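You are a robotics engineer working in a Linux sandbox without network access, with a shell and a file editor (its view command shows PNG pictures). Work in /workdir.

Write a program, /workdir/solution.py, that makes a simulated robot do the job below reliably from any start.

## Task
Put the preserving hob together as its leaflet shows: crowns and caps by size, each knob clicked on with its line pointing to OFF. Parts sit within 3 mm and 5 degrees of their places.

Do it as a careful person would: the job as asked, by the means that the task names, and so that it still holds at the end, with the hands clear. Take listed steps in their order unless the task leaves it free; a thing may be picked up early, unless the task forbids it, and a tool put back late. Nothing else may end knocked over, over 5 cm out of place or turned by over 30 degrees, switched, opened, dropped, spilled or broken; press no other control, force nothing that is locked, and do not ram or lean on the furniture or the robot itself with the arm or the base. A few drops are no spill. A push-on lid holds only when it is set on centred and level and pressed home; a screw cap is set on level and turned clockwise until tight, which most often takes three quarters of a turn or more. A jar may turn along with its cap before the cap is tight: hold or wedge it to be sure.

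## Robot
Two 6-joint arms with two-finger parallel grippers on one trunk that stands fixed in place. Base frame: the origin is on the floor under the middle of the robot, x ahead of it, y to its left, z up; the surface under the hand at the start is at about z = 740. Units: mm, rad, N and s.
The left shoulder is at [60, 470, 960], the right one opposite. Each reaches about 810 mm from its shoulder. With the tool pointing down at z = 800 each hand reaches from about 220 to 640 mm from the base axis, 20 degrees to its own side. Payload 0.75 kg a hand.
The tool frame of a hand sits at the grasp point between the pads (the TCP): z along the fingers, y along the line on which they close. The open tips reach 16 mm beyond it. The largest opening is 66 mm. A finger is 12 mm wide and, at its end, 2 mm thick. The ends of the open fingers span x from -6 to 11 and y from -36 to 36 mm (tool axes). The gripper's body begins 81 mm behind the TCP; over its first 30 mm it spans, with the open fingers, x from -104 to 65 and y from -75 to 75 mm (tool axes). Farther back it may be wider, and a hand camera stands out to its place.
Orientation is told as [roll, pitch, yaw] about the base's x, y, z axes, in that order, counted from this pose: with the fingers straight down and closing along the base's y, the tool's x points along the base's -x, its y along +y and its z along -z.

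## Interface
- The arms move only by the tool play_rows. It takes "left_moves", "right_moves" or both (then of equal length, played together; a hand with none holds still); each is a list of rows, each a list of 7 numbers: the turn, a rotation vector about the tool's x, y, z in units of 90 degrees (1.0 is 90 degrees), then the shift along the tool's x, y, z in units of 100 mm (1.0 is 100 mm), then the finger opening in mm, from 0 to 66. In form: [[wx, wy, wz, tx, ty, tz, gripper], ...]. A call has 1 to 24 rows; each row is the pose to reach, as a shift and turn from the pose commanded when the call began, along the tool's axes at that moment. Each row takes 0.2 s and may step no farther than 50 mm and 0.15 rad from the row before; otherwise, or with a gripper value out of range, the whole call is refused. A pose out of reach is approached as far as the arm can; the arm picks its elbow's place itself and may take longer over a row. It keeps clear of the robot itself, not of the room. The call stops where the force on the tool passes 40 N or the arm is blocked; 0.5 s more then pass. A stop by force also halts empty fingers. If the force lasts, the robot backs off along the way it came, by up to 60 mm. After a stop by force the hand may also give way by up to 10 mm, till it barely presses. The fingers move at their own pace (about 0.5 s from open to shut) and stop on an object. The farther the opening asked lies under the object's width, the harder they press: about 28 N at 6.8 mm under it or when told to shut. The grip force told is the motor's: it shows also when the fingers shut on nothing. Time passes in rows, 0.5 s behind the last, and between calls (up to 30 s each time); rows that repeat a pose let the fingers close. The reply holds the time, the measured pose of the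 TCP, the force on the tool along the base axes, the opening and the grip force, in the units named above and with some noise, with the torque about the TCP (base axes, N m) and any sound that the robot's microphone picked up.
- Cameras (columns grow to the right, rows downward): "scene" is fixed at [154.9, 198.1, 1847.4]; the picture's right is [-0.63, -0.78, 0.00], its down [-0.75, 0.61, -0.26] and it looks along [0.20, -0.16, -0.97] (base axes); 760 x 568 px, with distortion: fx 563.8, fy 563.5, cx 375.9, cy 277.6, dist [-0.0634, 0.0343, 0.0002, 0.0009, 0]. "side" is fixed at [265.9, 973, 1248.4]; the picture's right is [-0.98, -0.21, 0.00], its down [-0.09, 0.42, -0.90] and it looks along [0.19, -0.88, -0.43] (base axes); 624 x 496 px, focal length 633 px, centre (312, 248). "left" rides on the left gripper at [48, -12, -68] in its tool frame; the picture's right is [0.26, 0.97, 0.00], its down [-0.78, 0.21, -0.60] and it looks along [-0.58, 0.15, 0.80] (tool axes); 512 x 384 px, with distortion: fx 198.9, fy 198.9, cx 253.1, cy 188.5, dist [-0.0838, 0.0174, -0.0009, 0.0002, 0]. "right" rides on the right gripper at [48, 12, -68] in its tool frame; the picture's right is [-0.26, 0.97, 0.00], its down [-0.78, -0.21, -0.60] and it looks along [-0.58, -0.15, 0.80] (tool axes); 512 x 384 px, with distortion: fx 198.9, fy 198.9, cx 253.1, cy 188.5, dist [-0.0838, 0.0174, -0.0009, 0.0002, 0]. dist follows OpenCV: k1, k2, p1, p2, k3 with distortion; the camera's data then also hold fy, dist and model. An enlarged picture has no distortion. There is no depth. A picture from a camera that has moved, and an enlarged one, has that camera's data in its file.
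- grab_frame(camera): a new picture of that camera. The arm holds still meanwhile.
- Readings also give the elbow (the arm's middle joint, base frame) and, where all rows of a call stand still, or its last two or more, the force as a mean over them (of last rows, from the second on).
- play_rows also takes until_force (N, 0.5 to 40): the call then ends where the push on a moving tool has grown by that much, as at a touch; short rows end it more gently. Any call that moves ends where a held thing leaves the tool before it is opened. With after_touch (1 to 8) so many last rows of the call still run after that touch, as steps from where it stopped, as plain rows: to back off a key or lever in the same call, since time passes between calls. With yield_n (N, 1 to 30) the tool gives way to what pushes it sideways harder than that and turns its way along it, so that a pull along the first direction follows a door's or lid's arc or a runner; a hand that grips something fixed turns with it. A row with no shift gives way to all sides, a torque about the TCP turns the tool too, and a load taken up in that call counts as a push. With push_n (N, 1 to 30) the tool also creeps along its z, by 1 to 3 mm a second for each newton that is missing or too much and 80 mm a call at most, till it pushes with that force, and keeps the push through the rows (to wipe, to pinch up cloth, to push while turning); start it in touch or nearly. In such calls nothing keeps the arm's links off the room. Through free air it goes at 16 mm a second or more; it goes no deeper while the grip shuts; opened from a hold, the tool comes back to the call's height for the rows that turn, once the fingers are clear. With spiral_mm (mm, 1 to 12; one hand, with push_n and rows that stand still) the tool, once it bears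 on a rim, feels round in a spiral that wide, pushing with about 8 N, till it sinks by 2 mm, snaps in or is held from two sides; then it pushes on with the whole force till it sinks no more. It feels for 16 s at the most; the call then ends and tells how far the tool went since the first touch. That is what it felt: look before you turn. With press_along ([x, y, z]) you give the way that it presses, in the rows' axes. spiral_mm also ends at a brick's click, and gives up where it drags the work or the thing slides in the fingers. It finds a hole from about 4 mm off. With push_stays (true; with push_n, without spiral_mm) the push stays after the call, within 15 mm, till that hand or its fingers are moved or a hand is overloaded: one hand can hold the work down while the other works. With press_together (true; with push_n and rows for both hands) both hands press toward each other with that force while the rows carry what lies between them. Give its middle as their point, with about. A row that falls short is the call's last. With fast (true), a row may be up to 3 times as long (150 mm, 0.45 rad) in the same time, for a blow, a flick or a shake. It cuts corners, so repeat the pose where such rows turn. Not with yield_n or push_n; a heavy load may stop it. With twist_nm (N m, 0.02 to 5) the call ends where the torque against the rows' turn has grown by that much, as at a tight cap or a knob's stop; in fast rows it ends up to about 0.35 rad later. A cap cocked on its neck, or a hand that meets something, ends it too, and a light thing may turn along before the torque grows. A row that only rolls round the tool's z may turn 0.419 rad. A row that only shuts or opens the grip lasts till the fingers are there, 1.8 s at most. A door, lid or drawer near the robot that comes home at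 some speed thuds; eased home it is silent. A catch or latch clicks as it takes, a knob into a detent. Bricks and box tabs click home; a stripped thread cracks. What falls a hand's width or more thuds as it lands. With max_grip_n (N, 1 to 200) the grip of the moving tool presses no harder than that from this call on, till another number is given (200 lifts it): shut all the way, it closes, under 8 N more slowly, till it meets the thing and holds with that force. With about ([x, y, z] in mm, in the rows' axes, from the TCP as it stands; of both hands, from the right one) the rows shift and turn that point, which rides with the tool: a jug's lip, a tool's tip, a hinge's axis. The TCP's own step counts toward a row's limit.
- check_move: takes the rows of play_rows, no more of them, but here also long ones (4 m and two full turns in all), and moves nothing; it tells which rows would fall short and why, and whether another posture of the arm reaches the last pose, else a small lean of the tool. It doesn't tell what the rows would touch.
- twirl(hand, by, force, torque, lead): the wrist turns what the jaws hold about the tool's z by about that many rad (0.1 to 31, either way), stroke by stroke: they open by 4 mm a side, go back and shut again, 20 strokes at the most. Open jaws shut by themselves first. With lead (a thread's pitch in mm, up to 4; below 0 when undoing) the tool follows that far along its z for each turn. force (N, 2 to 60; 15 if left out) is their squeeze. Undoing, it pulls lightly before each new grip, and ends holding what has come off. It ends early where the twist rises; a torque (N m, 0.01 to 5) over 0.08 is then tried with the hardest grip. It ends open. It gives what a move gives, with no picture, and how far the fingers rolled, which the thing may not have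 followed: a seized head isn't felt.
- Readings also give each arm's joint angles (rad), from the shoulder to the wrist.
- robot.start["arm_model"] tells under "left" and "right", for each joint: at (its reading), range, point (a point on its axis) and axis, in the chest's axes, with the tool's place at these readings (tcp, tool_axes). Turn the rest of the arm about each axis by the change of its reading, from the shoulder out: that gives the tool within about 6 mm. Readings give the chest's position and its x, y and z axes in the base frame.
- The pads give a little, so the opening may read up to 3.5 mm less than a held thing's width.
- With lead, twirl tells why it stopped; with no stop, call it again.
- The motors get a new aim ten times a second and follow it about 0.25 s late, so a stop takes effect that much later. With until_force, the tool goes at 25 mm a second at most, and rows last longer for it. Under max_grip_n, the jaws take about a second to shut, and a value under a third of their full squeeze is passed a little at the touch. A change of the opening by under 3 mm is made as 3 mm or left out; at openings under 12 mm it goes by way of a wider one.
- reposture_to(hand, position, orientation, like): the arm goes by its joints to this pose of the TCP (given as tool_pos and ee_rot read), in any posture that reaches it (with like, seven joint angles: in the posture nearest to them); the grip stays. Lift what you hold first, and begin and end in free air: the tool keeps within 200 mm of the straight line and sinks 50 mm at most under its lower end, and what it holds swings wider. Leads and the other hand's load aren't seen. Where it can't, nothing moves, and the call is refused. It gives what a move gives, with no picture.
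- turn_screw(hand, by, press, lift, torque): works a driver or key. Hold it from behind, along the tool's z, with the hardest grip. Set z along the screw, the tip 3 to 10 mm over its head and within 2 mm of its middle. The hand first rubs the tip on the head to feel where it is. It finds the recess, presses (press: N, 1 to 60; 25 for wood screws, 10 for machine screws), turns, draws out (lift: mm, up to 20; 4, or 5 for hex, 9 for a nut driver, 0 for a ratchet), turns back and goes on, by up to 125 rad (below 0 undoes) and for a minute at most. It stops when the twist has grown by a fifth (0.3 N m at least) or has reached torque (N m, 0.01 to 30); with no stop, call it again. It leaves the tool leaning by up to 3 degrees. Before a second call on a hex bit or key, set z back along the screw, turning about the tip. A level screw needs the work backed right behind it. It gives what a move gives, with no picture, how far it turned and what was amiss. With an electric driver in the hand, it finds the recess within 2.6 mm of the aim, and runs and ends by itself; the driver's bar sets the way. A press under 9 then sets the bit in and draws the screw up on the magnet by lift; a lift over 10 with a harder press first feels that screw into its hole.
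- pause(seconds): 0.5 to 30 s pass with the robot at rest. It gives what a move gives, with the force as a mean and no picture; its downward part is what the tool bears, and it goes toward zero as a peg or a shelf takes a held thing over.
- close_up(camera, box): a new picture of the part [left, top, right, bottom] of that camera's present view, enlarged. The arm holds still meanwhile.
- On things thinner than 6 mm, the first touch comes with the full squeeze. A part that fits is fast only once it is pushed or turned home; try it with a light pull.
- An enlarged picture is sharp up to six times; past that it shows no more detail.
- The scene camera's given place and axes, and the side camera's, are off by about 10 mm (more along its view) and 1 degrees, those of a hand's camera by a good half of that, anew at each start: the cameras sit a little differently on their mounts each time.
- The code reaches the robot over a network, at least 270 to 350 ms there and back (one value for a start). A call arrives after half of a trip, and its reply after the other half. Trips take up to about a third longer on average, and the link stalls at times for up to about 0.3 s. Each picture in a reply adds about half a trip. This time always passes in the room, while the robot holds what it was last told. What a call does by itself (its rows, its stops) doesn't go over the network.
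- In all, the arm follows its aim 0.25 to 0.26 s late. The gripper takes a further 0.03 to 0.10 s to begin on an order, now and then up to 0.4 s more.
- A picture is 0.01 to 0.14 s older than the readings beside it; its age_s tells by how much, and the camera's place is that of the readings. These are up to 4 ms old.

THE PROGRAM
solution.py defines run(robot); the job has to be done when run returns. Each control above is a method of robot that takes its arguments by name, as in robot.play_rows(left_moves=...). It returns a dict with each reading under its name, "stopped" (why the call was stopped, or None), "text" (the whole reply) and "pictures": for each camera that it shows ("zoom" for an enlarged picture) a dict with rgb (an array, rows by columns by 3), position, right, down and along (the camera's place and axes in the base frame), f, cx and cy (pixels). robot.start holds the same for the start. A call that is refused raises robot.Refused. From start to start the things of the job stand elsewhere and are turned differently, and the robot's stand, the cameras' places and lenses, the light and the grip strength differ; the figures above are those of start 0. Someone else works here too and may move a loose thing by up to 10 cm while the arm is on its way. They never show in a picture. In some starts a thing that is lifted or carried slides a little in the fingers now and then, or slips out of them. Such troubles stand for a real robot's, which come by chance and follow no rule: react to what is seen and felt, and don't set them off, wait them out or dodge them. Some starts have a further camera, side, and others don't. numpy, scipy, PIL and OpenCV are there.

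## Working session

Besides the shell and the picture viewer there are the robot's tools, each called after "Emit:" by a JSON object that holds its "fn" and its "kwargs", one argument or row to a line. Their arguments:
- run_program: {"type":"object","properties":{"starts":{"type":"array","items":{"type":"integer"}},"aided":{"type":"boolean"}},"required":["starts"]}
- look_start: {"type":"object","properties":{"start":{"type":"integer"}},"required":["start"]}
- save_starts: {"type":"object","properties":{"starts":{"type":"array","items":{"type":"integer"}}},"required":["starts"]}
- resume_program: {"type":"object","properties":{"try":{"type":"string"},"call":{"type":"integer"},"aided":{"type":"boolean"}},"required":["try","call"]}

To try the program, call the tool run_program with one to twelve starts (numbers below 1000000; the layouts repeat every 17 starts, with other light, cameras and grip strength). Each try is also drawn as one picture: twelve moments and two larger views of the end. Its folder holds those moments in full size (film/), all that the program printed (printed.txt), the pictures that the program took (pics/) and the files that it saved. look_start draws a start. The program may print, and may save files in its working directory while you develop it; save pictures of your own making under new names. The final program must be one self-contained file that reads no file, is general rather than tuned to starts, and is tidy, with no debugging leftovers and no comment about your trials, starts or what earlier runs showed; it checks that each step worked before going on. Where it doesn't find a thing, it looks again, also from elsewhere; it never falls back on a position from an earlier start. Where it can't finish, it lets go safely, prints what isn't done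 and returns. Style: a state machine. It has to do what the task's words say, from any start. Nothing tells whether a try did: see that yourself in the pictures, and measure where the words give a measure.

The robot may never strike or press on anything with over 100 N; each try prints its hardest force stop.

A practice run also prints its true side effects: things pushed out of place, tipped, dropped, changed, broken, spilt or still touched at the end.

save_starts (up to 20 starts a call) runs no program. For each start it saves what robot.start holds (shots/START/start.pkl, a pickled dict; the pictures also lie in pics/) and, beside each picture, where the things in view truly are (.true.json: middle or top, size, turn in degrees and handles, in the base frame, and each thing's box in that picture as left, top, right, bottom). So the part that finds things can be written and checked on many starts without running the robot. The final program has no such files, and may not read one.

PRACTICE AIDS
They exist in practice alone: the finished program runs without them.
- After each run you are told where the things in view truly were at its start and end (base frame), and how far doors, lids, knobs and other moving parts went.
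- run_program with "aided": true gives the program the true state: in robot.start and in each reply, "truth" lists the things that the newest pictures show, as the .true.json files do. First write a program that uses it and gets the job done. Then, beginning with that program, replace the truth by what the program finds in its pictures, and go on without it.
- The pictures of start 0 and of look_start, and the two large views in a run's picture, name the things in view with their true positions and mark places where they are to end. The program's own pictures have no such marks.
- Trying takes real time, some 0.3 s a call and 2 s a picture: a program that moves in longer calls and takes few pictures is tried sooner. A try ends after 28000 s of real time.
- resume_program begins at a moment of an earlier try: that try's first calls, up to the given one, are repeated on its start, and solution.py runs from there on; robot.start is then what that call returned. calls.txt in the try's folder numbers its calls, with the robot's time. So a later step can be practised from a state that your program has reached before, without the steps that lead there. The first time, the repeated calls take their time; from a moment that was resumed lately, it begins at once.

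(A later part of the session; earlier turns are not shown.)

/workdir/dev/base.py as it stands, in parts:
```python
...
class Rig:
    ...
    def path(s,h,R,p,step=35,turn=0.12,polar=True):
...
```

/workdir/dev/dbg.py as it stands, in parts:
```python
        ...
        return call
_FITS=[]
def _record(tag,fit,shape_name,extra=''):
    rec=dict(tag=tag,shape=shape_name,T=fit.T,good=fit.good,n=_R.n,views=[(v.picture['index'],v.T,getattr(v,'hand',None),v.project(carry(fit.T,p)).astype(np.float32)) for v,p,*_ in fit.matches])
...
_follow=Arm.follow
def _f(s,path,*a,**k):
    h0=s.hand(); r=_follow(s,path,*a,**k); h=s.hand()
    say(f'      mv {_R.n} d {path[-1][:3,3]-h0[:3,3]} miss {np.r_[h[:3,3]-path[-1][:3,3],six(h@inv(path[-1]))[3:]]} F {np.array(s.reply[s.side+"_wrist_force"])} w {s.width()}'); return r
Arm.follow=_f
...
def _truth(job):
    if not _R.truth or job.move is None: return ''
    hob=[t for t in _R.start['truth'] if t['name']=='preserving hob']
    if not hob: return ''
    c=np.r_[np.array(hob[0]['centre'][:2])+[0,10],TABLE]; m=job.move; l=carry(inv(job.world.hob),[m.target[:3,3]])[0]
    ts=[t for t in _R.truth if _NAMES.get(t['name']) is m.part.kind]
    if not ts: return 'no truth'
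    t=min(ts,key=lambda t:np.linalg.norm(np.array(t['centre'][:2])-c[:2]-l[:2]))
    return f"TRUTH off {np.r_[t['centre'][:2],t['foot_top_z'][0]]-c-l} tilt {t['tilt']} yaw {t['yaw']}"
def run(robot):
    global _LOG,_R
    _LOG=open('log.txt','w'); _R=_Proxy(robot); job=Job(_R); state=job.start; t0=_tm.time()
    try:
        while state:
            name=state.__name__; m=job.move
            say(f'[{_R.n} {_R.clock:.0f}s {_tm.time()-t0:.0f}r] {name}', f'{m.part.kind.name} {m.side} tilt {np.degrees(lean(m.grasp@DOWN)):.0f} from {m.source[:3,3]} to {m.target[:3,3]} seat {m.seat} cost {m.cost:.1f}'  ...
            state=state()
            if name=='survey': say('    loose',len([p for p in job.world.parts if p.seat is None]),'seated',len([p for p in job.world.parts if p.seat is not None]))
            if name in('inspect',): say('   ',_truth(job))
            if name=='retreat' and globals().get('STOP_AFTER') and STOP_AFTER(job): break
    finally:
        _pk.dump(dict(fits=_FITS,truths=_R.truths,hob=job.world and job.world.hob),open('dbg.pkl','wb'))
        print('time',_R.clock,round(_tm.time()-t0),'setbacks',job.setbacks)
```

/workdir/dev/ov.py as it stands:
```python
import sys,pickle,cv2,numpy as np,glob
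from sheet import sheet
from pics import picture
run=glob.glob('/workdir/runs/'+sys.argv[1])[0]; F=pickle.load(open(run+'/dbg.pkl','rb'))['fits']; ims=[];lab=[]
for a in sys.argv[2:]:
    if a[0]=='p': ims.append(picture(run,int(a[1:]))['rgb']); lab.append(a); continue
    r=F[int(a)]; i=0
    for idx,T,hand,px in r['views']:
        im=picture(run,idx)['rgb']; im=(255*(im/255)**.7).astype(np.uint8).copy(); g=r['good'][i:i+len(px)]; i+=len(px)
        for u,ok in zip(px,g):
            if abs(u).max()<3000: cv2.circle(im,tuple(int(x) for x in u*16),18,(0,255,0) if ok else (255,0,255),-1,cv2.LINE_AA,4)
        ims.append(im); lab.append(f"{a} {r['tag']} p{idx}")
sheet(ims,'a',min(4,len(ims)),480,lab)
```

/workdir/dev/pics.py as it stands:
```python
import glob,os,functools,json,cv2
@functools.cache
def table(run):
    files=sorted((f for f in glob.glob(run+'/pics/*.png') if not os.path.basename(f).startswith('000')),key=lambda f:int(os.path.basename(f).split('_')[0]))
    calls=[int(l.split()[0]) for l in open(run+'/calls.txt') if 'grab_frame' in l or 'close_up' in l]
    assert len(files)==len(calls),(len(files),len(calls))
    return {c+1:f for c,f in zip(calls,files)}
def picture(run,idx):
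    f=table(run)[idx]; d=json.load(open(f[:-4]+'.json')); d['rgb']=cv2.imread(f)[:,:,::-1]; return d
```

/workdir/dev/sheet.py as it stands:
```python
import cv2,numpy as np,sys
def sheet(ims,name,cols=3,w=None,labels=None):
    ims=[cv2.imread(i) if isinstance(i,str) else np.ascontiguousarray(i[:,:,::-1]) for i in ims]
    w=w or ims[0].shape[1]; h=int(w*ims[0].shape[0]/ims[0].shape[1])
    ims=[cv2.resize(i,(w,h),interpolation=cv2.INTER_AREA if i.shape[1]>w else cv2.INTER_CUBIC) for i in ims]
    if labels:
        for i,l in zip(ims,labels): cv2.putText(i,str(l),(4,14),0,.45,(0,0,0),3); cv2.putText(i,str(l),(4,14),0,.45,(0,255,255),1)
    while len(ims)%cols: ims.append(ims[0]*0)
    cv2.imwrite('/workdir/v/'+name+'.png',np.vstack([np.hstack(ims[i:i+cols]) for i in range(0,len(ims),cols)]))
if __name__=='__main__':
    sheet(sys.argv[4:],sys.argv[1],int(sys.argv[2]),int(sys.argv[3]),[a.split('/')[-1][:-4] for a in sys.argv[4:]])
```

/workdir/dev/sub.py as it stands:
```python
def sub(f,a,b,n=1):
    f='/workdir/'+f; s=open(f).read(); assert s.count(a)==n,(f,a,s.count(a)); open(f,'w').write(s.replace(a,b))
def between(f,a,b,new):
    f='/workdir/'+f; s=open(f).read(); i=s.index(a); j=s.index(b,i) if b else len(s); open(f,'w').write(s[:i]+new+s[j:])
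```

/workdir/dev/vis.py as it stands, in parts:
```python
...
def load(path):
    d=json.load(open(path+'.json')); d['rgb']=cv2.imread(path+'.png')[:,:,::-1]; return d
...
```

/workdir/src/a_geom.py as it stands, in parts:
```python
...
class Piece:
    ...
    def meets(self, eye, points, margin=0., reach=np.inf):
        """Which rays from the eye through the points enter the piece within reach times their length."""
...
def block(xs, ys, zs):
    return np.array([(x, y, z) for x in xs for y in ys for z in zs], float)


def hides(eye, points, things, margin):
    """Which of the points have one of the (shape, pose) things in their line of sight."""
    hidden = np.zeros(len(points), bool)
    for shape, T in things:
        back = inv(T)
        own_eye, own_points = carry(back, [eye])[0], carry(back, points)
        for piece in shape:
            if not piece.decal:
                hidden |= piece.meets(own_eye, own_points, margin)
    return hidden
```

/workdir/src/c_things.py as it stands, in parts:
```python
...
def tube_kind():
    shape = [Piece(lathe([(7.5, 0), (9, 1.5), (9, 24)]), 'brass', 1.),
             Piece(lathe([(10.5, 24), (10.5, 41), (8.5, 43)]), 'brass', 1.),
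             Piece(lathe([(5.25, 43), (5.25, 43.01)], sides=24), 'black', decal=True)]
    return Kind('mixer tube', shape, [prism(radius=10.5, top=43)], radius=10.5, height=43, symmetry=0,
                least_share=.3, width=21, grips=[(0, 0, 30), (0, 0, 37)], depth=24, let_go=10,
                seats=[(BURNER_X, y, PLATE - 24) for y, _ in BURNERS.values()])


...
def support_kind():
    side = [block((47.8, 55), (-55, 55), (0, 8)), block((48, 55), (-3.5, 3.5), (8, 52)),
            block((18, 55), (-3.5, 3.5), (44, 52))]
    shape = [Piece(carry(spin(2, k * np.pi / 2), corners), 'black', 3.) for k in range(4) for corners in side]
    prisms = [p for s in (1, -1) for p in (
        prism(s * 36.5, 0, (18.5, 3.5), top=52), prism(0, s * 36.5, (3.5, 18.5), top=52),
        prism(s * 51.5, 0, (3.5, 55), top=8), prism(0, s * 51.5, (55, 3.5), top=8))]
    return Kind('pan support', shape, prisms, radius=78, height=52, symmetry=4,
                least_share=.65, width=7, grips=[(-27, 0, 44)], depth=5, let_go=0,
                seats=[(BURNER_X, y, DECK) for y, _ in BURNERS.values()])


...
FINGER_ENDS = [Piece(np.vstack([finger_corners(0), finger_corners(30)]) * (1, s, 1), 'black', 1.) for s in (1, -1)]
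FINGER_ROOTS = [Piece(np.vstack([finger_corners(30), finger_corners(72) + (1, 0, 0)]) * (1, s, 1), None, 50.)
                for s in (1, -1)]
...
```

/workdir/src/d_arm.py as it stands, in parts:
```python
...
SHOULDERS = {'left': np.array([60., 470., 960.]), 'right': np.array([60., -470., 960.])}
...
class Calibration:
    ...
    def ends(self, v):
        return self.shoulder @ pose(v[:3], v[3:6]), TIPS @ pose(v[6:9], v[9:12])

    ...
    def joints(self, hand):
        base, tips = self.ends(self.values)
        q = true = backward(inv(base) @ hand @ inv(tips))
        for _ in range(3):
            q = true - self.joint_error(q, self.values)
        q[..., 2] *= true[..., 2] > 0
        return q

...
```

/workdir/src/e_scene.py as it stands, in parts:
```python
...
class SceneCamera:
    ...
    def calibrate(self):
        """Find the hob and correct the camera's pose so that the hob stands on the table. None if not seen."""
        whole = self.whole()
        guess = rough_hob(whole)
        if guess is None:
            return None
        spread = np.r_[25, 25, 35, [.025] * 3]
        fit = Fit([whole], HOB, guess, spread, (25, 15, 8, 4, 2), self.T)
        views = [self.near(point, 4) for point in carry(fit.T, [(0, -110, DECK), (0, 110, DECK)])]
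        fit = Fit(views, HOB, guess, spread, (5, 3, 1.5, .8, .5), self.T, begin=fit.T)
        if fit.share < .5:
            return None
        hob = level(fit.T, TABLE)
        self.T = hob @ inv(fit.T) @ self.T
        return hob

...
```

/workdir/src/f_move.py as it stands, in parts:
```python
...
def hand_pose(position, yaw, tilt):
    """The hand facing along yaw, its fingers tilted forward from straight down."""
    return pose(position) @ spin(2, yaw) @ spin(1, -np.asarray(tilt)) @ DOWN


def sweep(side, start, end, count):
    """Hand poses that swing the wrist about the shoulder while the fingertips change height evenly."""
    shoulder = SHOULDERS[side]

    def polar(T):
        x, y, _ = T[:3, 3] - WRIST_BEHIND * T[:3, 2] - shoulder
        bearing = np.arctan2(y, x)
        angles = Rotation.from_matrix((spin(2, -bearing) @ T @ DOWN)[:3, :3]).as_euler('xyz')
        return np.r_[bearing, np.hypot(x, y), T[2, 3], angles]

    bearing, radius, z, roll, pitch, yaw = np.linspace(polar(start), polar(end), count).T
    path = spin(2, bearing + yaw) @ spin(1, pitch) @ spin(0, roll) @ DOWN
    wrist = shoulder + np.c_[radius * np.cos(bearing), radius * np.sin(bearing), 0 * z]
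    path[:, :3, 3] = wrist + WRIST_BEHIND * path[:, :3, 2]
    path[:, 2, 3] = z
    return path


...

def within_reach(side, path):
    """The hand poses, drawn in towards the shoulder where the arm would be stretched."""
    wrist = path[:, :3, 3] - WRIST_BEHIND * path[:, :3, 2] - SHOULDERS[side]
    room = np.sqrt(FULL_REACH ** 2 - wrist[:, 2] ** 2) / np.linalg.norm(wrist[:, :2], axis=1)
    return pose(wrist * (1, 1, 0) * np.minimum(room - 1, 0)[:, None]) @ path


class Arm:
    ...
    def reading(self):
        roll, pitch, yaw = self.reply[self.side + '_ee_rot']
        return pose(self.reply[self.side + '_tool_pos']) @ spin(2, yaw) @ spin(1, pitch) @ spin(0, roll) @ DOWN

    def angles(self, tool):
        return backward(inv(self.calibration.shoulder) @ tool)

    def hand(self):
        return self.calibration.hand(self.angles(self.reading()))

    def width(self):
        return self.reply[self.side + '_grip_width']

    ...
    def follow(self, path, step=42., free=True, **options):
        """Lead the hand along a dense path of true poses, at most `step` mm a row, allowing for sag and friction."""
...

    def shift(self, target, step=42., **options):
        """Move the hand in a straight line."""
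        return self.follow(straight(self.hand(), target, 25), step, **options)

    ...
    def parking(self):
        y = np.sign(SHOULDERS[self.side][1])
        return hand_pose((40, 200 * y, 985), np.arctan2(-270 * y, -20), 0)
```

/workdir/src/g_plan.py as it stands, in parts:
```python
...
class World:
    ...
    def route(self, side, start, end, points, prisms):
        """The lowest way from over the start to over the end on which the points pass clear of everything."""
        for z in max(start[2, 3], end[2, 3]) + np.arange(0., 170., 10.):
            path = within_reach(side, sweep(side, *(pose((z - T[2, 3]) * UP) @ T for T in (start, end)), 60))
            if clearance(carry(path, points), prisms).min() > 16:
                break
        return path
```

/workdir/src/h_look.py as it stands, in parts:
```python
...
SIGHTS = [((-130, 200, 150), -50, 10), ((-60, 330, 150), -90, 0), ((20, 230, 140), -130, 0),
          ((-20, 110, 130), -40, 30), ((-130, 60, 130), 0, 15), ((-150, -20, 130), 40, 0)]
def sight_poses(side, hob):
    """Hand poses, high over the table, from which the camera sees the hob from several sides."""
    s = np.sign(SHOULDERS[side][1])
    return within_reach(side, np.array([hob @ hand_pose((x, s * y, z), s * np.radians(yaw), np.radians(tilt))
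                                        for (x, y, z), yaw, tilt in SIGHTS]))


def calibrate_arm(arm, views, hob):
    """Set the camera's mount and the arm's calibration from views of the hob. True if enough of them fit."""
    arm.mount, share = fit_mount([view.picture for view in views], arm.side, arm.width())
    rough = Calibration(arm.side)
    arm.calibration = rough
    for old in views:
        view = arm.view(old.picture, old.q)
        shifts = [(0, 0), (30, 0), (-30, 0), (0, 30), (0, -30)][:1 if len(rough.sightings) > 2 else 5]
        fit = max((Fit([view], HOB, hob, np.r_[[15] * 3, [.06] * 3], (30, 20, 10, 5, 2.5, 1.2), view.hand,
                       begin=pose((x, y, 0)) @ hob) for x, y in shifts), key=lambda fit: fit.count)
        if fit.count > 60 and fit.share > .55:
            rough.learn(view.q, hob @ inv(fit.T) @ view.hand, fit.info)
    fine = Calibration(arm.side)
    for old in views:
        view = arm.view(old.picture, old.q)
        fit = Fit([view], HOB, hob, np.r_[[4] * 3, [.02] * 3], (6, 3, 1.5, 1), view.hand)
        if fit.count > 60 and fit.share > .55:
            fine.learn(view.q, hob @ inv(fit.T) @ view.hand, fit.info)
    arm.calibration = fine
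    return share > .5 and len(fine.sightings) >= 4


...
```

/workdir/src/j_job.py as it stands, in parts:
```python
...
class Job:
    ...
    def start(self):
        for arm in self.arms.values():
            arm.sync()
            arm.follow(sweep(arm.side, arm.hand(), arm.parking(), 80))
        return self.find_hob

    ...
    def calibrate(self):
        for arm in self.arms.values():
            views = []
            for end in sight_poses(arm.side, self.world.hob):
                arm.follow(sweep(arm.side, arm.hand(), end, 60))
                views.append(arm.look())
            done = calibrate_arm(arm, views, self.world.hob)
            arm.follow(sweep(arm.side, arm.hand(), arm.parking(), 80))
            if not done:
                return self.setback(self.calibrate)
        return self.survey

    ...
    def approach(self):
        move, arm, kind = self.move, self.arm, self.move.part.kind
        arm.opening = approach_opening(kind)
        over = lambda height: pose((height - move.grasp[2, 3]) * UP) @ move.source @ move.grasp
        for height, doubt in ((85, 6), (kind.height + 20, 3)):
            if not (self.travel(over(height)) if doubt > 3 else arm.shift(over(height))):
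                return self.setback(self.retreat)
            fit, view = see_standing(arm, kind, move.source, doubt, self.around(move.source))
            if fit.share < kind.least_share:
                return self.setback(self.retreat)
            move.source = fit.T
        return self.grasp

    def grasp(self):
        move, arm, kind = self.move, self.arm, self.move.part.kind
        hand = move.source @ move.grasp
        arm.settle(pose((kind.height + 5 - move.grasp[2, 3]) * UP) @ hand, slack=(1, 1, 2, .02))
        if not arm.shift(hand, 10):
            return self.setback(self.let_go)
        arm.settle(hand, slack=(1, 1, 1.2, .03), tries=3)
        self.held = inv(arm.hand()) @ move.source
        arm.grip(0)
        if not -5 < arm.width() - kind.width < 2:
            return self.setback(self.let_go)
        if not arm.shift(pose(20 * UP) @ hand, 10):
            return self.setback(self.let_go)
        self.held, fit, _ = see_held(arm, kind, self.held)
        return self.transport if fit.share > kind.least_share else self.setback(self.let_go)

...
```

```bash
cd /workdir/dev; python3 - <<'E'
from sub import *
sub('src/c_things.py',"""    side = [block((47.8, 55), (-55, 55), (0, 8)), block((48, 55), (-3.5, 3.5), (8, 52)),
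            block((18, 55), (-3.5, 3.5), (44, 52))]""","""    side = [block((48.2, 55), (-55, 55), (0, 8.3)), block((48.4, 54.5), (-3.3, 3.3), (8.3, 50.9)),
            block((18.3, 54.5), (-3.3, 3.3), (43.9, 50.9))]""")
sub('src/c_things.py',"PLATE - 24) for","PLATE - 25) for")
sub('src/c_things.py',"depth=24, let_go=10","depth=25, let_go=11")
sub('src/a_geom.py','''    """Which of the points have one of the (shape, pose) things in their line of sight."""''','''    """Which of the points have one of the (shape, pose) things before them, or a black one behind them."""''')
sub('src/a_geom.py',"piece.meets(own_eye, own_points, margin)","piece.meets(own_eye, own_points, margin, np.inf if piece.colour == 'black' else 1.)")
sub('src/c_things.py',"* (1, s, 1), None, 50.)","* (1, s, 1), 'black', 50.)")
sub('src/f_move.py',"def sweep(side, start, end, count):","def sweep(shoulder, start, end, count):")
sub('src/f_move.py','''    shoulder = SHOULDERS[side]

    def polar''','''    def polar''')
sub('src/f_move.py',"def within_reach(side, path):","def within_reach(shoulder, path):")
sub('src/f_move.py',"path[:, :3, 2] - SHOULDERS[side]","path[:, :3, 2] - shoulder")
sub('src/f_move.py',"""    def width(self):""","""    def shoulder(self):
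        return self.calibration.ends(self.calibration.values)[0][:3, 3]

    def width(self):""")
sub('src/f_move.py',"""    def shift(self, target""","""    def swing(self, end):
        \"\"\"Move the hand round the shoulder, through air that is known to be free.\"\"\"
        return self.follow(within_reach(self.shoulder(), sweep(self.shoulder(), self.hand(), end, 80)))

    def shift(self, target""")
sub('src/g_plan.py','''        for z in max(start[2, 3]''','''        shoulder = self.arms[side].shoulder()
        for z in max(start[2, 3]''')
sub('src/g_plan.py',"within_reach(side, sweep(side, *","within_reach(shoulder, sweep(shoulder, *")
between('src/h_look.py',"    return within_reach(side, np.array([hob","\n\ndef calibrate_arm","    return [hob @ hand_pose((x, s * y, z), s * np.radians(yaw), np.radians(tilt)) for (x, y, z), yaw, tilt in SIGHTS]\n")
sub('src/j_job.py',"arm.follow(sweep(arm.side, arm.hand(), arm.parking(), 80))","arm.swing(arm.parking())",2)
sub('src/j_job.py',"arm.follow(sweep(arm.side, arm.hand(), end, 60))","arm.swing(end)")
sub('src/j_job.py',"if fit.share < kind.least_share:","if fit.share < .5:")
sub('src/j_job.py',"if fit.share > kind.least_share else","if fit.share > .5 else")
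sub('dev/dbg.py',"    h0=s.hand(); r=_follow(s,path,*a,**k); h=s.hand()\n","""    h0=s.hand(); q0=s.angles(s.reading()); r=_follow(s,path,*a,**k); h=s.hand()
    _MOVES.append(dict(n=_R.n,side=s.side,q0=q0,q=s.angles(s.reading()),cmd=s.angles(s.command),want=s.calibration.joints(path[-1:])[0],trend=s.trend.copy(),free=k.get('free',True),w=s.width(),state=_STATE[0],F=s.reply[s.side+'_wrist_force'],joints=s.reply[s.side+'_joint angles']))
""")
sub('dev/dbg.py',"_FITS=[]\n","_FITS=[];_MOVES=[];_STATE=[None]\n")
sub('dev/dbg.py',"dict(fits=_FITS,","dict(fits=_FITS,moves=_MOVES,")
sub('dev/dbg.py',"m=job.move\n            say","m=job.move; _STATE[0]=(name,m and m.part.kind.name,job.held is not None)\n            say")
E
echo "STEPS[:]=[[KNOB]]" > knobs.py; python3 build.py dbg.py knobs.py
```

```text
(no output)
```

Emit:
{"fn": "run_program", "kwargs": {
  "starts": [1,2,10],
  "aided": true
}}

```text
start 1: the program ran to its end; ended at 249 s after 184 calls; force stops 0; side effects: none; picture: runs/009_start1/film.png
truly, at the start (base frame, mm): mixer tube middle [372.0, 155.0, 761.0], turned -121.0 degrees; large burner crown middle [694.0, -256.0, 752.0], turned -86.0 degrees; large burner cap middle [329.0, -253.0, 748.0], turned 130.0 degrees; pan support middle [642.0, 443.0, 766.0], turned -36.0 degrees; mixer tube middle [317.0, 341.0, 761.0], turned 180.0 degrees; small burner crown middle [608.0, -322.0, 752.0], turned 12.0 degrees; small burner cap middle [344.0, -340.0, 748.0], turned 109.0 degrees; pan support middle [421.0, 287.0, 766.0], turned -86.0 degrees; mixer tube middle [635.0, 326.0, 761.0], turned -124.0 degrees; medium burner crown middle [475.0, -275.0, 752.0], turned -102.0 degrees; medium burner cap middle [419.0, -370.0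, 748.0], turned -172.0 degrees; pan support middle [361.0, 438.0, 766.0], turned -19.0 degrees; hob knob middle [347.0, 1.0, 753.0], turned -157.0 degrees; hob knob middle [359.0, -64.0, 753.0], turned -8.0 degrees; hob knob middle [275.0, -72.0, 753.0], turned 35.0 degrees; preserving hob middle [503.0, 0.0, 773.0], turned -90.0 degrees
truly, at the end (base frame, mm): mixer tube middle [372.0, 155.0, 761.0], turned -121.0 degrees; large burner crown middle [694.0, -256.0, 752.0], turned -86.0 degrees; large burner cap middle [329.0, -253.0, 748.0], turned 130.0 degrees; pan support middle [642.0, 443.0, 766.0], turned -36.0 degrees; mixer tube middle [317.0, 341.0, 761.0], turned 180.0 degrees; small burner crown middle [608.0, -322.0, 752.0], turned 12.0 degrees; small burner cap middle [344.0, -340.0, 748.0], turned 109.0 degrees; pan support middle [421.0, 287.0, 766.0], turned -86.0 degrees; mixer tube middle [635.0, 326.0, 761.0], turned -124.0 degrees; medium burner crown middle [475.0, -275.0, 752.0], turned -102.0 degrees; medium burner cap middle [419.0, -370.0, 748.0], turned -172.0 degrees; pan support middle [361.0, 438.0, 766.0], turned -19.0 degrees; hob knob middle [437.0, 135.0, 797.0], turned -90.0 degrees; hob knob middle [437.0, -115.0, 797.0], turned -90.0 degrees; hob knob middle [437.0, 10.0, 797.0], turned -91.0 degrees
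time 244.7 150 setbacks 0

start 2: the program ran to its end; ended at 326 s after 220 calls; force stops 0; side effects: none; picture: runs/009_start2/film.png
truly, at the start (base frame, mm): mixer tube middle [396.0, 51.0, 761.0], turned -138.0 degrees; large burner crown middle [612.0, -254.0, 752.0], turned -85.0 degrees; large burner cap middle [384.0, -221.0, 748.0], turned 110.0 degrees; pan support middle [579.0, 290.0, 766.0], turned -77.0 degrees; mixer tube middle [390.0, 124.0, 761.0], turned -143.0 degrees; small burner crown middle [689.0, -322.0, 752.0], turned -60.0 degrees; small burner cap middle [357.0, -327.0, 748.0], turned -113.0 degrees; pan support middle [355.0, 232.0, 766.0], turned -94.0 degrees; mixer tube middle [337.0, 384.0, 761.0], turned 120.0 degrees; medium burner crown middle [475.0, -260.0, 752.0], turned 64.0 degrees; medium burner cap middle [499.0, -377.0, 748.0], turned -90.0 degrees; pan support middle [466.0, 455.0, 766.0], turned -87.0 degrees; hob knob middle [355.0, -29.0, 753.0], turned -95.0 degrees; hob knob middle [414.0, -92.0, 753.0], turned 100.0 degrees; hob knob middle [350.0, -111.0, 753.0], turned 89.0 degrees; preserving hob middle [553.0, 0.0, 773.0], turned -90.0 degrees
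truly, at the end (base frame, mm): mixer tube middle [396.0, 51.0, 761.0], turned -138.0 degrees; large burner crown middle [612.0, -254.0, 752.0], turned -85.0 degrees; large burner cap middle [384.0, -221.0, 748.0], turned 110.0 degrees; pan support middle [579.0, 290.0, 766.0], turned -77.0 degrees; mixer tube middle [390.0, 124.0, 761.0], turned -143.0 degrees; small burner crown middle [689.0, -322.0, 752.0], turned -60.0 degrees; small burner cap middle [357.0, -327.0, 748.0], turned -113.0 degrees; pan support middle [355.0, 232.0, 766.0], turned -94.0 degrees; mixer tube middle [337.0, 384.0, 761.0], turned 120.0 degrees; medium burner crown middle [475.0, -260.0, 752.0], turned 64.0 degrees; medium burner cap middle [499.0, -377.0, 748.0], turned -90.0 degrees; pan support middle [466.0, 455.0, 766.0], turned -87.0 degrees; hob knob middle [487.0, -115.0, 797.0], turned -85.0 degrees; hob knob middle [500.0, 131.0, 803.0], turned -91.0 degrees; hob knob middle [487.0, 10.0, 797.0], turned -90.0 degrees
time 321.4 192 setbacks 0

start 10: the program ran to its end; ended at 266 s after 196 calls; force stops 0; side effects: none; picture: runs/009_start10/film.png
truly, at the start (base frame, mm): mixer tube middle [335.0, 213.0, 761.0], turned 63.0 degrees; large burner crown middle [578.0, -173.0, 752.0], turned -179.0 degrees; large burner cap middle [340.0, -182.0, 748.0], turned 33.0 degrees; pan support middle [646.0, 475.0, 766.0], turned -5.0 degrees; mixer tube middle [416.0, -14.0, 761.0], turned -128.0 degrees; small burner crown middle [618.0, -261.0, 752.0], turned -103.0 degrees; small burner cap middle [385.0, -294.0, 748.0], turned -19.0 degrees; pan support middle [489.0, 389.0, 766.0], turned -79.0 degrees; mixer tube middle [353.0, -19.0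, 761.0], turned 178.0 degrees; medium burner crown middle [439.0, -157.0, 752.0], turned -78.0 degrees; medium burner cap middle [461.0, -256.0, 748.0], turned -4.0 degrees; pan support middle [399.0, 555.0, 766.0], turned -14.0 degrees; hob knob middle [382.0, 140.0, 753.0], turned 119.0 degrees; hob knob middle [393.0, 43.0, 753.0], turned 25.0 degrees; hob knob middle [377.0, -82.0, 753.0], turned -59.0 degrees; preserving hob middle [553.0, 100.0, 773.0], turned -90.0 degrees
truly, at the end (base frame, mm): mixer tube middle [335.0, 213.0, 761.0], turned 63.0 degrees; large burner crown middle [578.0, -173.0, 752.0], turned -179.0 degrees; large burner cap middle [340.0, -182.0, 748.0], turned 33.0 degrees; pan support middle [646.0, 475.0, 766.0], turned -5.0 degrees; mixer tube middle [416.0, -14.0, 761.0], turned -128.0 degrees; small burner crown middle [618.0, -261.0, 752.0], turned -103.0 degrees; small burner cap middle [385.0, -294.0, 748.0], turned -19.0 degrees; pan support middle [489.0, 389.0, 766.0], turned -79.0 degrees; mixer tube middle [353.0, -19.0, 761.0], turned 178.0 degrees; medium burner crown middle [439.0, -157.0, 752.0], turned -78.0 degrees; medium burner cap middle [461.0, -256.0, 748.0], turned -4.0 degrees; pan support middle [399.0, 555.0, 766.0], turned -14.0 degrees; hob knob middle [487.0, 235.0, 797.0], turned -90.0 degrees; hob knob middle [491.0, 109.0, 801.0], turned -91.0 degrees; hob knob middle [487.0, -15.0, 797.0], turned -90.0 degrees
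time 260.9 164 setbacks 0
```

```bash
cd /workdir/runs; for s in 1 2 10; do echo == $s; awk '/\] approach/{print} /\] align/,/\] retreat/' 009_start$s/log.txt | grep -v "^\[.*\(align\|lower\|release\|inspect\|retreat\)" | sed -E 's/doubt \[[^]]*\]//; s/ +/ /g' | awk '/approach/{print;next} /mv/{buf[++n]=$0;next} {if(n>4){for(i=n-2;i<=n;i++)print buf[i]} else if (n>0) print buf[1]; n=0; print}' | cut -c1-150; done
```

```text
== 1
[49 71s 48r] approach knob left tilt 0 from [355.7 -18.8 740. ] to [446.8 115.6 783. ] seat 0 cost 0.2
 held #3 pic70 knob share 0.84 n 37 x [ 0.1 -0.1 -0.1 -0.2 -0.4 0. ] w 10.8 lean 0.6
 hob #4 pic70 hob share 0.83 n 175 x [-0.1 0. -0.2 -0.1 0.1 0. ] [-0.1 0.1 -0. 0. 0.1 -0. ]
 mv 76 d [-0.9 -1.1 -0.5] miss [ 0.1 1. 0.6 0. -0.1 -0. ] F [-5.7 5.7 0.5] w 10.8
 mv 77 d [ -0.1 -1. -14.6] miss [ 1.5 -0.3 9.7 -0.2 -0.3 -0.3] F [-2.8 2.5 12.6] w 10.8
 mv 78 d [ -1.5 0.3 -21.7] miss [ 0.4 -0.6 11.7 -0.2 -0.1 -0.2] F [-11. 10. 16.8] w 10.8
 held #5 pic81 knob share 0.68 n 30 x [ 0.1 0. -0.1 -0.3 0.6 0. ] w 10.8 lean 0.6
 mv 81 d [0. 0. 0.] miss [-0.2 -0.1 0.4 0. 0.1 0.1] F [ 3.5 -3. 6.2] w 10.8
 stand #6 pic87 knob share 0.78 n 87 x [-0.9 0. 0.4 0. -0.2 1.1] 
 TRUTH off [-1. 0. 1.] tilt 0 yaw -90.0
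[96 130s 83r] approach knob right tilt 0 from [368.2 -83.6 740. ] to [ 447.2 -134.4 783. ] seat 2 cost 0.3
 held #10 pic115 knob share 0.78 n 28 x [-0.4 0. 0.8 0.3 4.1 0.2] w 11.0 lean 4.3
 hob #11 pic115 hob share 0.86 n 137 x [-0.2 0.4 -0.4 0.2 0.1 0.1] [ 0.2 -0. -0.1 -0.1 0. -0.1]
 mv 119 d [0.7 1.1 1.2] miss [-0.2 -0.2 -1. -0.3 -0.1 -0.1] F [ 5.9 4.8 -2.7] w 10.8
 mv 120 d [ 0.2 0.2 -13. ] miss [ 0.9 1.7 10.5 0.6 -0.4 -0. ] F [-0.6 -0.7 12.7] w 10.8
 mv 121 d [ -0.9 -1.7 -22.5] miss [ 4.2 2.1 20.3 1. -1. -0.1] F [-4.3 -4.1 21.6] w 11.0
 held #12 pic124 knob share 0.76 n 29 x [ 0.9 -0.1 -1.5 1.2 10.3 -0.1] w 11.0 lean 9.3
 mv 124 d [0. 0. 0.] miss [ 0.8 -0.6 -0.6 0.1 0.1 -0.2] F [6.4 5.7 3.5] w 11.0
 stand #13 pic130 knob share 0.73 n 80 x [-0.9 -0.6 0.2 -0. -0. -0.3] 
 TRUTH off [-1. -0. 1.] tilt 0 yaw -90.0
[139 186s 115r] approach knob right tilt 16 from [284.1 -91.6 740. ] to [447. -9.4 783. ] seat 1 cost 1.2
 held #17 pic161 knob share 0.92 n 34 x [ 0.2 -0. 0.2 -0.1 0. 0.1] w 11.0 lean 0.6
 hob #18 pic161 hob share 0.93 n 119 x [-0.5 -0.1 0.4 0.1 0.2 -0.2] [ 0.1 0. -0.2 -0. 0.2 0.2]
 mv 164 d [-1.5 -0.7 -0.1] miss [ 0.4 0.5 -0.6 0.1 -0. 0. ] F [10.3 15.9 -3.3] w 11.0
 mv 165 d [ -0.4 -0.5 -13.4] miss [-0.5 0.1 4.2 0.4 -0.2 -0.3] F [0.5 1.6 3.7] w 11.0
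 mv 166 d [ 0.5 -0.1 -16.2] miss [-0. 0.8 11.8 0.4 -0.3 -0.5] F [-13.5 -17.9 9. ] w 11.0
 held #19 pic169 knob share 0.70 n 26 x [ 0.2 0. -0.1 -0.3 -0.2 0.1] w 11.0 lean 0.6
 mv 169 d [ 0. -0. 0.] miss [-0.1 0. 0.2 0. -0. -0. ] F [2.1 4.6 2.5] w 11.0
 stand #20 pic175 knob share 0.85 n 96 x [-0.8 0.4 0.2 -0. -0.2 -1.9] 
 TRUTH off [-1. 0. 1.] tilt 0 yaw -91.0
== 2
[47 75s 49r] approach knob right tilt 0 from [366. -27.2 740. ] to [ 498.8 -113. 783. ] seat 2 cost 0.4
 held #3 pic71 knob share 0.89 n 75 x [-0.1 -0. 0.1 0.2 0.1 0.1] w 11.0 lean 0.4
 hob #4 pic71 hob share 0.84 n 187 x [-0.8 0.5 -0.2 0. 0.2 0. ] [ 0.1 0.2 -0. -0. 0.1 0. ]
 mv 75 d [-1.1 -0.3 1.4] miss [ 0.4 -0. 0.7 0.2 -0.1 0.1] F [12.5 10.4 -4.1] w 11.0
 mv 76 d [ -0.4 0. -14.7] miss [ 1.4 0.3 10.3 0.3 -0.4 0.1] F [-5.3 -5.2 10.3] w 11.0
 mv 77 d [ -1.4 -0.3 -22.3] miss [ 3.7 0.8 20.7 0.6 -1. -0. ] F [-4.3 -4.1 18.4] w 11.0
 held #5 pic80 knob share 0.83 n 68 x [ 0.8 -0.1 -1. 1.8 6.9 -0.8] w 11.0 lean 6.2
 mv 80 d [0. 0. 0.] miss [-0.3 -0.8 -0.5 -0.3 0. 0.1] F [-7.7 -5.7 2.3] w 11.0
 stand #6 pic86 knob share 0.79 n 88 x [-1.2 -0.2 0.5 -0. -0.1 4.3] 
 TRUTH off [-1. 0. 1.] tilt 0 yaw -85.0
[94 143s 88r] approach knob right tilt 0 from [424.9 -90.1 740. ] to [383.8 -12. 740. ] seat None cost 3.1
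 held #10 pic115 knob share 0.97 n 85 x [ 0.1 0. -0.2 0.1 -0.2 0. ] w 11.0 lean 0.7
 hob #11 pic115 hob share 0.86 n 102 x [-1. -0.2 1.3 0. 0.1 0.1] [ 0.3 0.3 -0.5 -0.1 -0.1 -0.1]
 mv 115 d [ -0.1 0.3 -19.8] miss [-0.7 -0.1 0.4 0.1 0.1 0. ] F [-6.3 -9.9 2.5] w 11.0
 held #12 pic121 knob share 0.89 n 78 x [ 0.1 0. -0.1 -0. 0.1 0.1] w 11.0 lean 0.3
 mv 121 d [0. 0. 0.] miss [0.1 0.2 0.1 0. 0. 0. ] F [ -8.4 -11.6 2.3] w 11.0
 stand #13 pic127 knob share 0.81 n 90 x [-0.9 -0.1 1.1 -0.1 -0.1 0.4] 
 TRUTH off [1. 1. 0.] tilt 0 yaw 180.0
[135 199s 120r] approach knob left tilt 0 from [384.6 -10.4 740. ] to [498.8 137. 783. ] seat 0 cost 0.3
 held #17 pic154 knob share 0.86 n 51 x [ 0. -0.1 -0.3 0. 0.2 0.1] w 11.0 lean 0.3
 hob #18 pic154 hob share 0.61 n 102 x [-1.3 1.3 0.4 0.3 0.1 0.4] [-0.4 0.3 0.2 -0.3 0.1 -0.3]
 mv 157 d [0.4 0.1 1.8] miss [ 0.1 0.3 0.2 0.2 0.3 -0. ] F [-11.8 9.8 1.9] w 11.0
 mv 158 d [ -0.1 -0.3 -14.2] miss [ 2.1 -0.8 12.4 -0.4 -0.5 -0. ] F [ 2.6 -1.3 14.4] w 11.0
 mv 159 d [ -2.1 0.8 -24.4] miss [ 6.4 -2.6 23.2 -1.2 -1.6 -0. ] F [-0.8 0.8 21.8] w 11.0
 held #19 pic162 knob share 0.81 n 48 x [ 0.6 0.1 -0.8 -1.1 5.8 0.1] w 11.0 lean 4.2
 mv 162 d [0. 0. 0.] miss [ 0.2 -0.1 -0.2 -0.1 -0.1 0.1] F [ 3.3 -2.9 4.2] w 11.0
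 stand #20 pic168 knob share 0.05 n 5 x [-1.1 -0.3 -0.1 0. -0. 0. ] 
 TRUTH off [12. -4. -5.] tilt 36 yaw -91.0
[176 256s 155r] approach knob right tilt 29 from [ 360.9 -109.2 740. ] to [498.8 12. 783. ] seat 1 cost 3.3
 held #24 pic196 knob share 0.94 n 74 x [ 0.3 -0. 0.1 0. 0.6 -0. ] w 11.0 lean 0.7
 hob #25 pic196 hob share 0.84 n 289 x [ 0.2 -0.4 -0. -0.1 0. -0. ] [-0.1 -0.1 -0. 0. 0. 0.1]
 mv 201 d [ 0.4 -0.2 1.5] miss [-0.5 -0.1 -0.3 -0.2 0.1 0.1] F [-5.6 -7. -0.3] w 11.0
 mv 202 d [ 0.5 0.1 -13.7] miss [ 0. 0.9 9.4 0.3 -0.3 -0. ] F [-10.1 -11.9 6.4] w 11.0
 mv 203 d [ -0. -0.9 -21.4] miss [ 0.7 1.5 21.1 0.2 -0.8 -0.1] F [-8.9 -6.4 17. ] w 11.0
 held #26 pic206 knob share 0.87 n 68 x [ 0.1 -0.2 0.1 1. 1.6 -0.6] w 11.0 lean 1.4
 mv 206 d [0. 0. 0.] miss [-0.3 -0.1 -0.1 -0. 0. -0.1] F [5.8 9.4 2.6] w 11.0
 stand #27 pic212 knob share 0.76 n 87 x [-0.3 0.1 0.8 0.1 0.2 -0.3] 
 TRUTH off [-1. 0. 1.] tilt 0 yaw -90.0
== 10
[51 73s 49r] approach knob left tilt 0 from [411.4 126.4 740. ] to [517. 222.6 783. ] seat 0 cost 0.6
 held #3 pic72 knob share 0.88 n 76 x [ 0. 0. 0.2 -0.3 -0.1 -0.2] w 10.9 lean 0.4
 hob #4 pic72 hob share 0.69 n 131 x [ 0.3 -0.1 -0.6 -0.3 0.2 -0.1] [-0.2 0.3 -0.2 0.2 0.1 0.1]
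 mv 78 d [1. 1.3 1.4] miss [-0.9 0.3 0.9 0.2 0.2 -0.1] F [ 3.2 -1.9 -4.1] w 10.9
 mv 79 d [ 0.9 -0.3 -14.9] miss [ 1.8 -0.7 10.2 -0.6 -0.9 0.1] F [-2. 1. 15.] w 10.9
 mv 80 d [ -1.8 0.7 -22.2] miss [ 7. -0.8 18.5 -1.1 -1.9 0.3] F [-3.6 1.9 20. ] w 10.9
 held #5 pic83 knob share 0.86 n 75 x [ 1.2 0.1 -2.2 -1. 15.7 0.4] w 10.9 lean 14.0
 mv 83 d [-0. 0. 0.] miss [-0.2 0.1 -0.5 0. -0. 0. ] F [ 4.1 -4.3 4. ] w 10.9
 stand #6 pic89 knob share 0.85 n 88 x [-0.6 -0. -0.3 0.1 -0.1 1.2] 
 TRUTH off [-1. -0. 1.] tilt 0 yaw -90.0
[99 137s 89r] approach knob left tilt 0 from [423.7 29.5 740. ] to [518.1 97.6 783. ] seat 1 cost 0.8
 held #10 pic122 knob share 0.98 n 85 x [-0. 0. 0.1 0.2 0. -0.2] w 10.9 lean 0.4
 hob #11 pic122 hob share 0.83 n 171 x [ 0.5 0.4 -0.6 0. -0.1 -0. ] [-0. -0. 0.1 0. 0.1 0. ]
 mv 126 d [ 0.5 -1.6 1.1] miss [-0.3 0.4 0.7 0.1 0.1 0.1] F [-2. 2.6 -4.3] w 10.9
 mv 127 d [ 0.3 -0.4 -14.7] miss [ 1.8 -1.4 10.7 -0.5 -0.6 0.1] F [-3.2 4.1 13.6] w 10.9
 mv 128 d [ -1.8 1.4 -22.7] miss [ 3.2 -1.9 21.8 -0.6 -1.1 0.1] F [-5.3 6. 21.8] w 10.9
 held #12 pic131 knob share 0.85 n 73 x [-0.4 -0.1 -0.5 1.7 -4.1 0.5] w 10.9 lean 3.2
 mv 131 d [0. 0. 0.] miss [ 0.3 0.1 -0.2 0.1 0. -0. ] F [-6.8 6.8 2.7] w 10.9
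 stand #13 pic137 knob share 0.34 n 38 x [-1.5 -1.8 0.4 0.1 -0. -3.4] 
 TRUTH off [ 3. -1. -2.] tilt 21 yaw -91.0
[147 199s 127r] approach knob right tilt 16 from [408.9 -95.3 740. ] to [519.2 -27.4 783. ] seat 2 cost 1.5
 held #17 pic169 knob share 0.96 n 44 x [-0.1 -0.1 0.2 -0.2 0.4 -0.3] w 10.9 lean 0.7
 hob #18 pic169 hob share 0.97 n 217 x [-0.2 -0.2 0.1 0. 0. -0. ] [ 0.1 -0.1 -0. -0. 0. 0. ]
 mv 175 d [ 0.9 -0.8 -0. ] miss [ 0.3 0.9 3.6 -0. -0.2 0.2] F [-12.4 -13.4 0. ] w 10.9
 mv 176 d [ -0.3 -0.9 -17.6] miss [ 0.8 1.7 10.4 0.4 -0.4 -0.2] F [-1.8 -0.6 9.7] w 10.9
 mv 177 d [ -0.8 -1.7 -22.4] miss [ 1.9 2.1 21.9 0.8 -1.1 -0.1] F [-1.6 0.4 19.8] w 10.9
 held #19 pic180 knob share 0.94 n 45 x [ 0.1 -0.3 -0.4 0.4 2.9 -0.6] w 10.9 lean 1.9
 mv 180 d [ 0. -0. 0.] miss [-1.3 -1. -3.1 -0.4 0.2 -0.2] F [4. 4.7 3.5] w 10.9
 stand #20 pic186 knob share 0.82 n 94 x [-1. -0.4 0.5 0.1 0.1 -1.1] 
 TRUTH off [-1. 0. 1.] tilt 0 yaw -90.0
```

```bash
cd /workdir/runs; grep -c SOUND 009*/log.txt 008*/log.txt; grep -h -A1 -B1 SOUND 009*/log.txt 008*/log.txt | cut -c1-200| head -20; python3 - <<'E'
import pickle
d=pickle.load(open('009_start1/dbg.pkl','rb'))
prev=None
for n,T in d['truths']:
    k=[(t['centre'],t['foot_top_z'],t['tilt'],t['yaw']) for t in T if t['name']=='hob knob' and t['centre'][2]>780]
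    if k and k!=prev: print(n,k)
    prev=k
print([t for t in T if t['name']=='hob knob'][0])
E
sed -n 70,90p 009_start1/calls.txt; cat 009_start1/printed.txt | head; cd ../dev; python3 ov.py 009_start1 3 5 6 12 13 19 20 4
```

```text
009_start1/log.txt:0
009_start10/log.txt:0
009_start2/log.txt:0
008_start0/log.txt:0
008_start3/log.txt:0
66 [([346.0, 0.0, 823.0], [809.0, 836.0], 0, -157.0)]
67 [([439.0, 134.0, 826.0], [813.0, 840.0], 0, -89.0)]
70 [([437.0, 135.0, 818.0], [805.0, 832.0], 0, -89.0)]
71 [([437.0, 135.0, 816.0], [802.0, 830.0], 0, -89.0)]
72 [([437.0, 134.0, 812.0], [798.0, 826.0], 0, -89.0)]
73 [([437.0, 134.0, 810.0], [796.0, 824.0], 0, -89.0)]
74 [([438.0, 136.0, 810.0], [796.0, 823.0], 0, -89.0)]
75 [([438.0, 136.0, 811.0], [798.0, 825.0], 0, -89.0)]
76 [([437.0, 136.0, 812.0], [798.0, 825.0], 0, -89.0)]
77 [([439.0, 135.0, 807.0], [793.0, 820.0], 0, -89.0)]
78 [([438.0, 135.0, 797.0], [783.0, 811.0], 0, -89.0)]
81 [([437.0, 135.0, 797.0], [783.0, 811.0], 1, -89.0)]
82 [([437.0, 135.0, 797.0], [784.0, 811.0], 0, -90.0)]
111 [([437.0, 135.0, 797.0], [784.0, 811.0], 0, -90.0), ([358.0, -64.0, 823.0], [809.0, 836.0], 0, -9.0)]
112 [([437.0, 135.0, 797.0], [784.0, 811.0], 0, -90.0), ([438.0, -115.0, 824.0], [809.0, 838.0], 4, -90.0)]
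114 [([437.0, 135.0, 797.0], [784.0, 811.0], 0, -90.0), ([438.0, -115.0, 824.0], [809.0, 839.0], 4, -90.0)]
115 [([437.0, 135.0, 797.0], [784.0, 811.0], 0, -90.0), ([438.0, -114.0, 819.0], [806.0, 833.0], 0, -90.0)]
116 [([437.0, 135.0, 797.0], [784.0, 811.0], 0, -90.0), ([437.0, -115.0, 814.0], [800.0, 828.0], 0, -90.0)]
117 [([437.0, 135.0, 797.0], [784.0, 811.0], 0, -90.0), ([438.0, -115.0, 813.0], [799.0, 826.0], 0, -90.0)]
118 [([437.0, 135.0, 797.0], [784.0, 811.0], 0, -90.0), ([437.0, -116.0, 810.0], [796.0, 824.0], 1, -90.0)]
119 [([437.0, 135.0, 797.0], [784.0, 811.0], 0, -90.0), ([437.0, -115.0, 810.0], [796.0, 824.0], 1, -90.0)]
120 [([437.0, 135.0, 797.0], [784.0, 811.0], 0, -90.0), ([438.0, -113.0, 808.0], [794.0, 821.0], 0, -90.0)]
121 [([437.0, 135.0, 797.0], [784.0, 811.0], 0, -90.0), ([440.0, -113.0, 807.0], [791.0, 823.0], 8, -90.0)]
122 [([437.0, 135.0, 797.0], [784.0, 811.0], 0, -90.0), ([440.0, -113.0, 807.0], [790.0, 823.0], 9, -90.0)]
123 [([437.0, 135.0, 797.0], [784.0, 811.0], 0, -90.0), ([441.0, -113.0, 807.0], [790.0, 823.0], 10, -91.0)]
124 [([437.0, 135.0, 797.0], [784.0, 811.0], 0, -90.0), ([441.0, -114.0, 807.0], [790.0, 823.0], 10, -91.0)]
125 [([437.0, 135.0, 797.0], [784.0, 811.0], 0, -90.0), ([437.0, -115.0, 797.0], [784.0, 811.0], 0, -90.0)]
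157 [([437.0, 135.0, 797.0], [784.0, 811.0], 0, -90.0), ([437.0, -115.0, 797.0], [784.0, 811.0], 0, -90.0), ([274.0, -75.0, 824.0], [810.0, 838.0], 2, 33.0)]
158 [([437.0, 135.0, 797.0], [784.0, 811.0], 0, -90.0), ([437.0, -115.0, 797.0], [784.0, 811.0], 0, -90.0), ([435.0, 9.0, 818.0], [804.0, 832.0], 1, -91.0)]
161 [([437.0, 135.0, 797.0], [784.0, 811.0], 0, -90.0), ([437.0, -115.0, 797.0], [784.0, 811.0], 0, -90.0), ([436.0, 10.0, 818.0], [804.0, 831.0], 1, -91.0)]
162 [([437.0, 135.0, 797.0], [784.0, 811.0], 0, -90.0), ([437.0, -115.0, 797.0], [784.0, 811.0], 0, -90.0), ([437.0, 8.0, 811.0], [797.0, 825.0], 1, -90.0)]
163 [([437.0, 135.0, 797.0], [784.0, 811.0], 0, -90.0), ([437.0, -115.0, 797.0], [784.0, 811.0], 0, -90.0), ([439.0, 10.0, 811.0], [798.0, 825.0], 0, -90.0)]
164 [([437.0, 135.0, 797.0], [784.0, 811.0], 0, -90.0), ([437.0, -115.0, 797.0], [784.0, 811.0], 0, -90.0), ([438.0, 10.0, 811.0], [797.0, 824.0], 0, -90.0)]
165 [([437.0, 135.0, 797.0], [784.0, 811.0], 0, -90.0), ([437.0, -115.0, 797.0], [784.0, 811.0], 0, -90.0), ([437.0, 10.0, 801.0], [788.0, 815.0], 1, -91.0)]
166 [([437.0, 135.0, 797.0], [784.0, 811.0], 0, -90.0), ([437.0, -115.0, 797.0], [784.0, 811.0], 0, -90.0), ([438.0, 10.0, 797.0], [783.0, 811.0], 1, -91.0)]
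170 [([437.0, 135.0, 797.0], [784.0, 811.0], 0, -90.0), ([437.0, -115.0, 797.0], [784.0, 811.0], 0, -90.0), ([437.0, 10.0, 797.0], [784.0, 811.0], 0, -91.0)]
{'name': 'hob knob', 'centre': [437.0, 135.0, 797.0], 'size': [36.0, 36.0, 27.0], 'yaw': -90.0, 'tilt': 0, 'foot_top_z': [784.0, 811.0]}
70 103.4 s play_rows
71 104.7 s play_rows
72 106.0 s play_rows
73 107.2 s play_rows
74 108.4 s play_rows
75 109.7 s play_rows
76 110.9 s play_rows
77 113.4 s play_rows
78 116.0 s play_rows
79 116.4 s grab_frame
80 116.9 s close_up
81 118.2 s play_rows
82 119.5 s play_rows
83 121.5 s play_rows
84 123.1 s play_rows
85 123.5 s grab_frame
86 123.9 s close_up
87 126.3 s play_rows
88 130.3 s play_rows
89 130.6 s grab_frame
90 131.1 s close_up
time 244.7 150 setbacks 0
```

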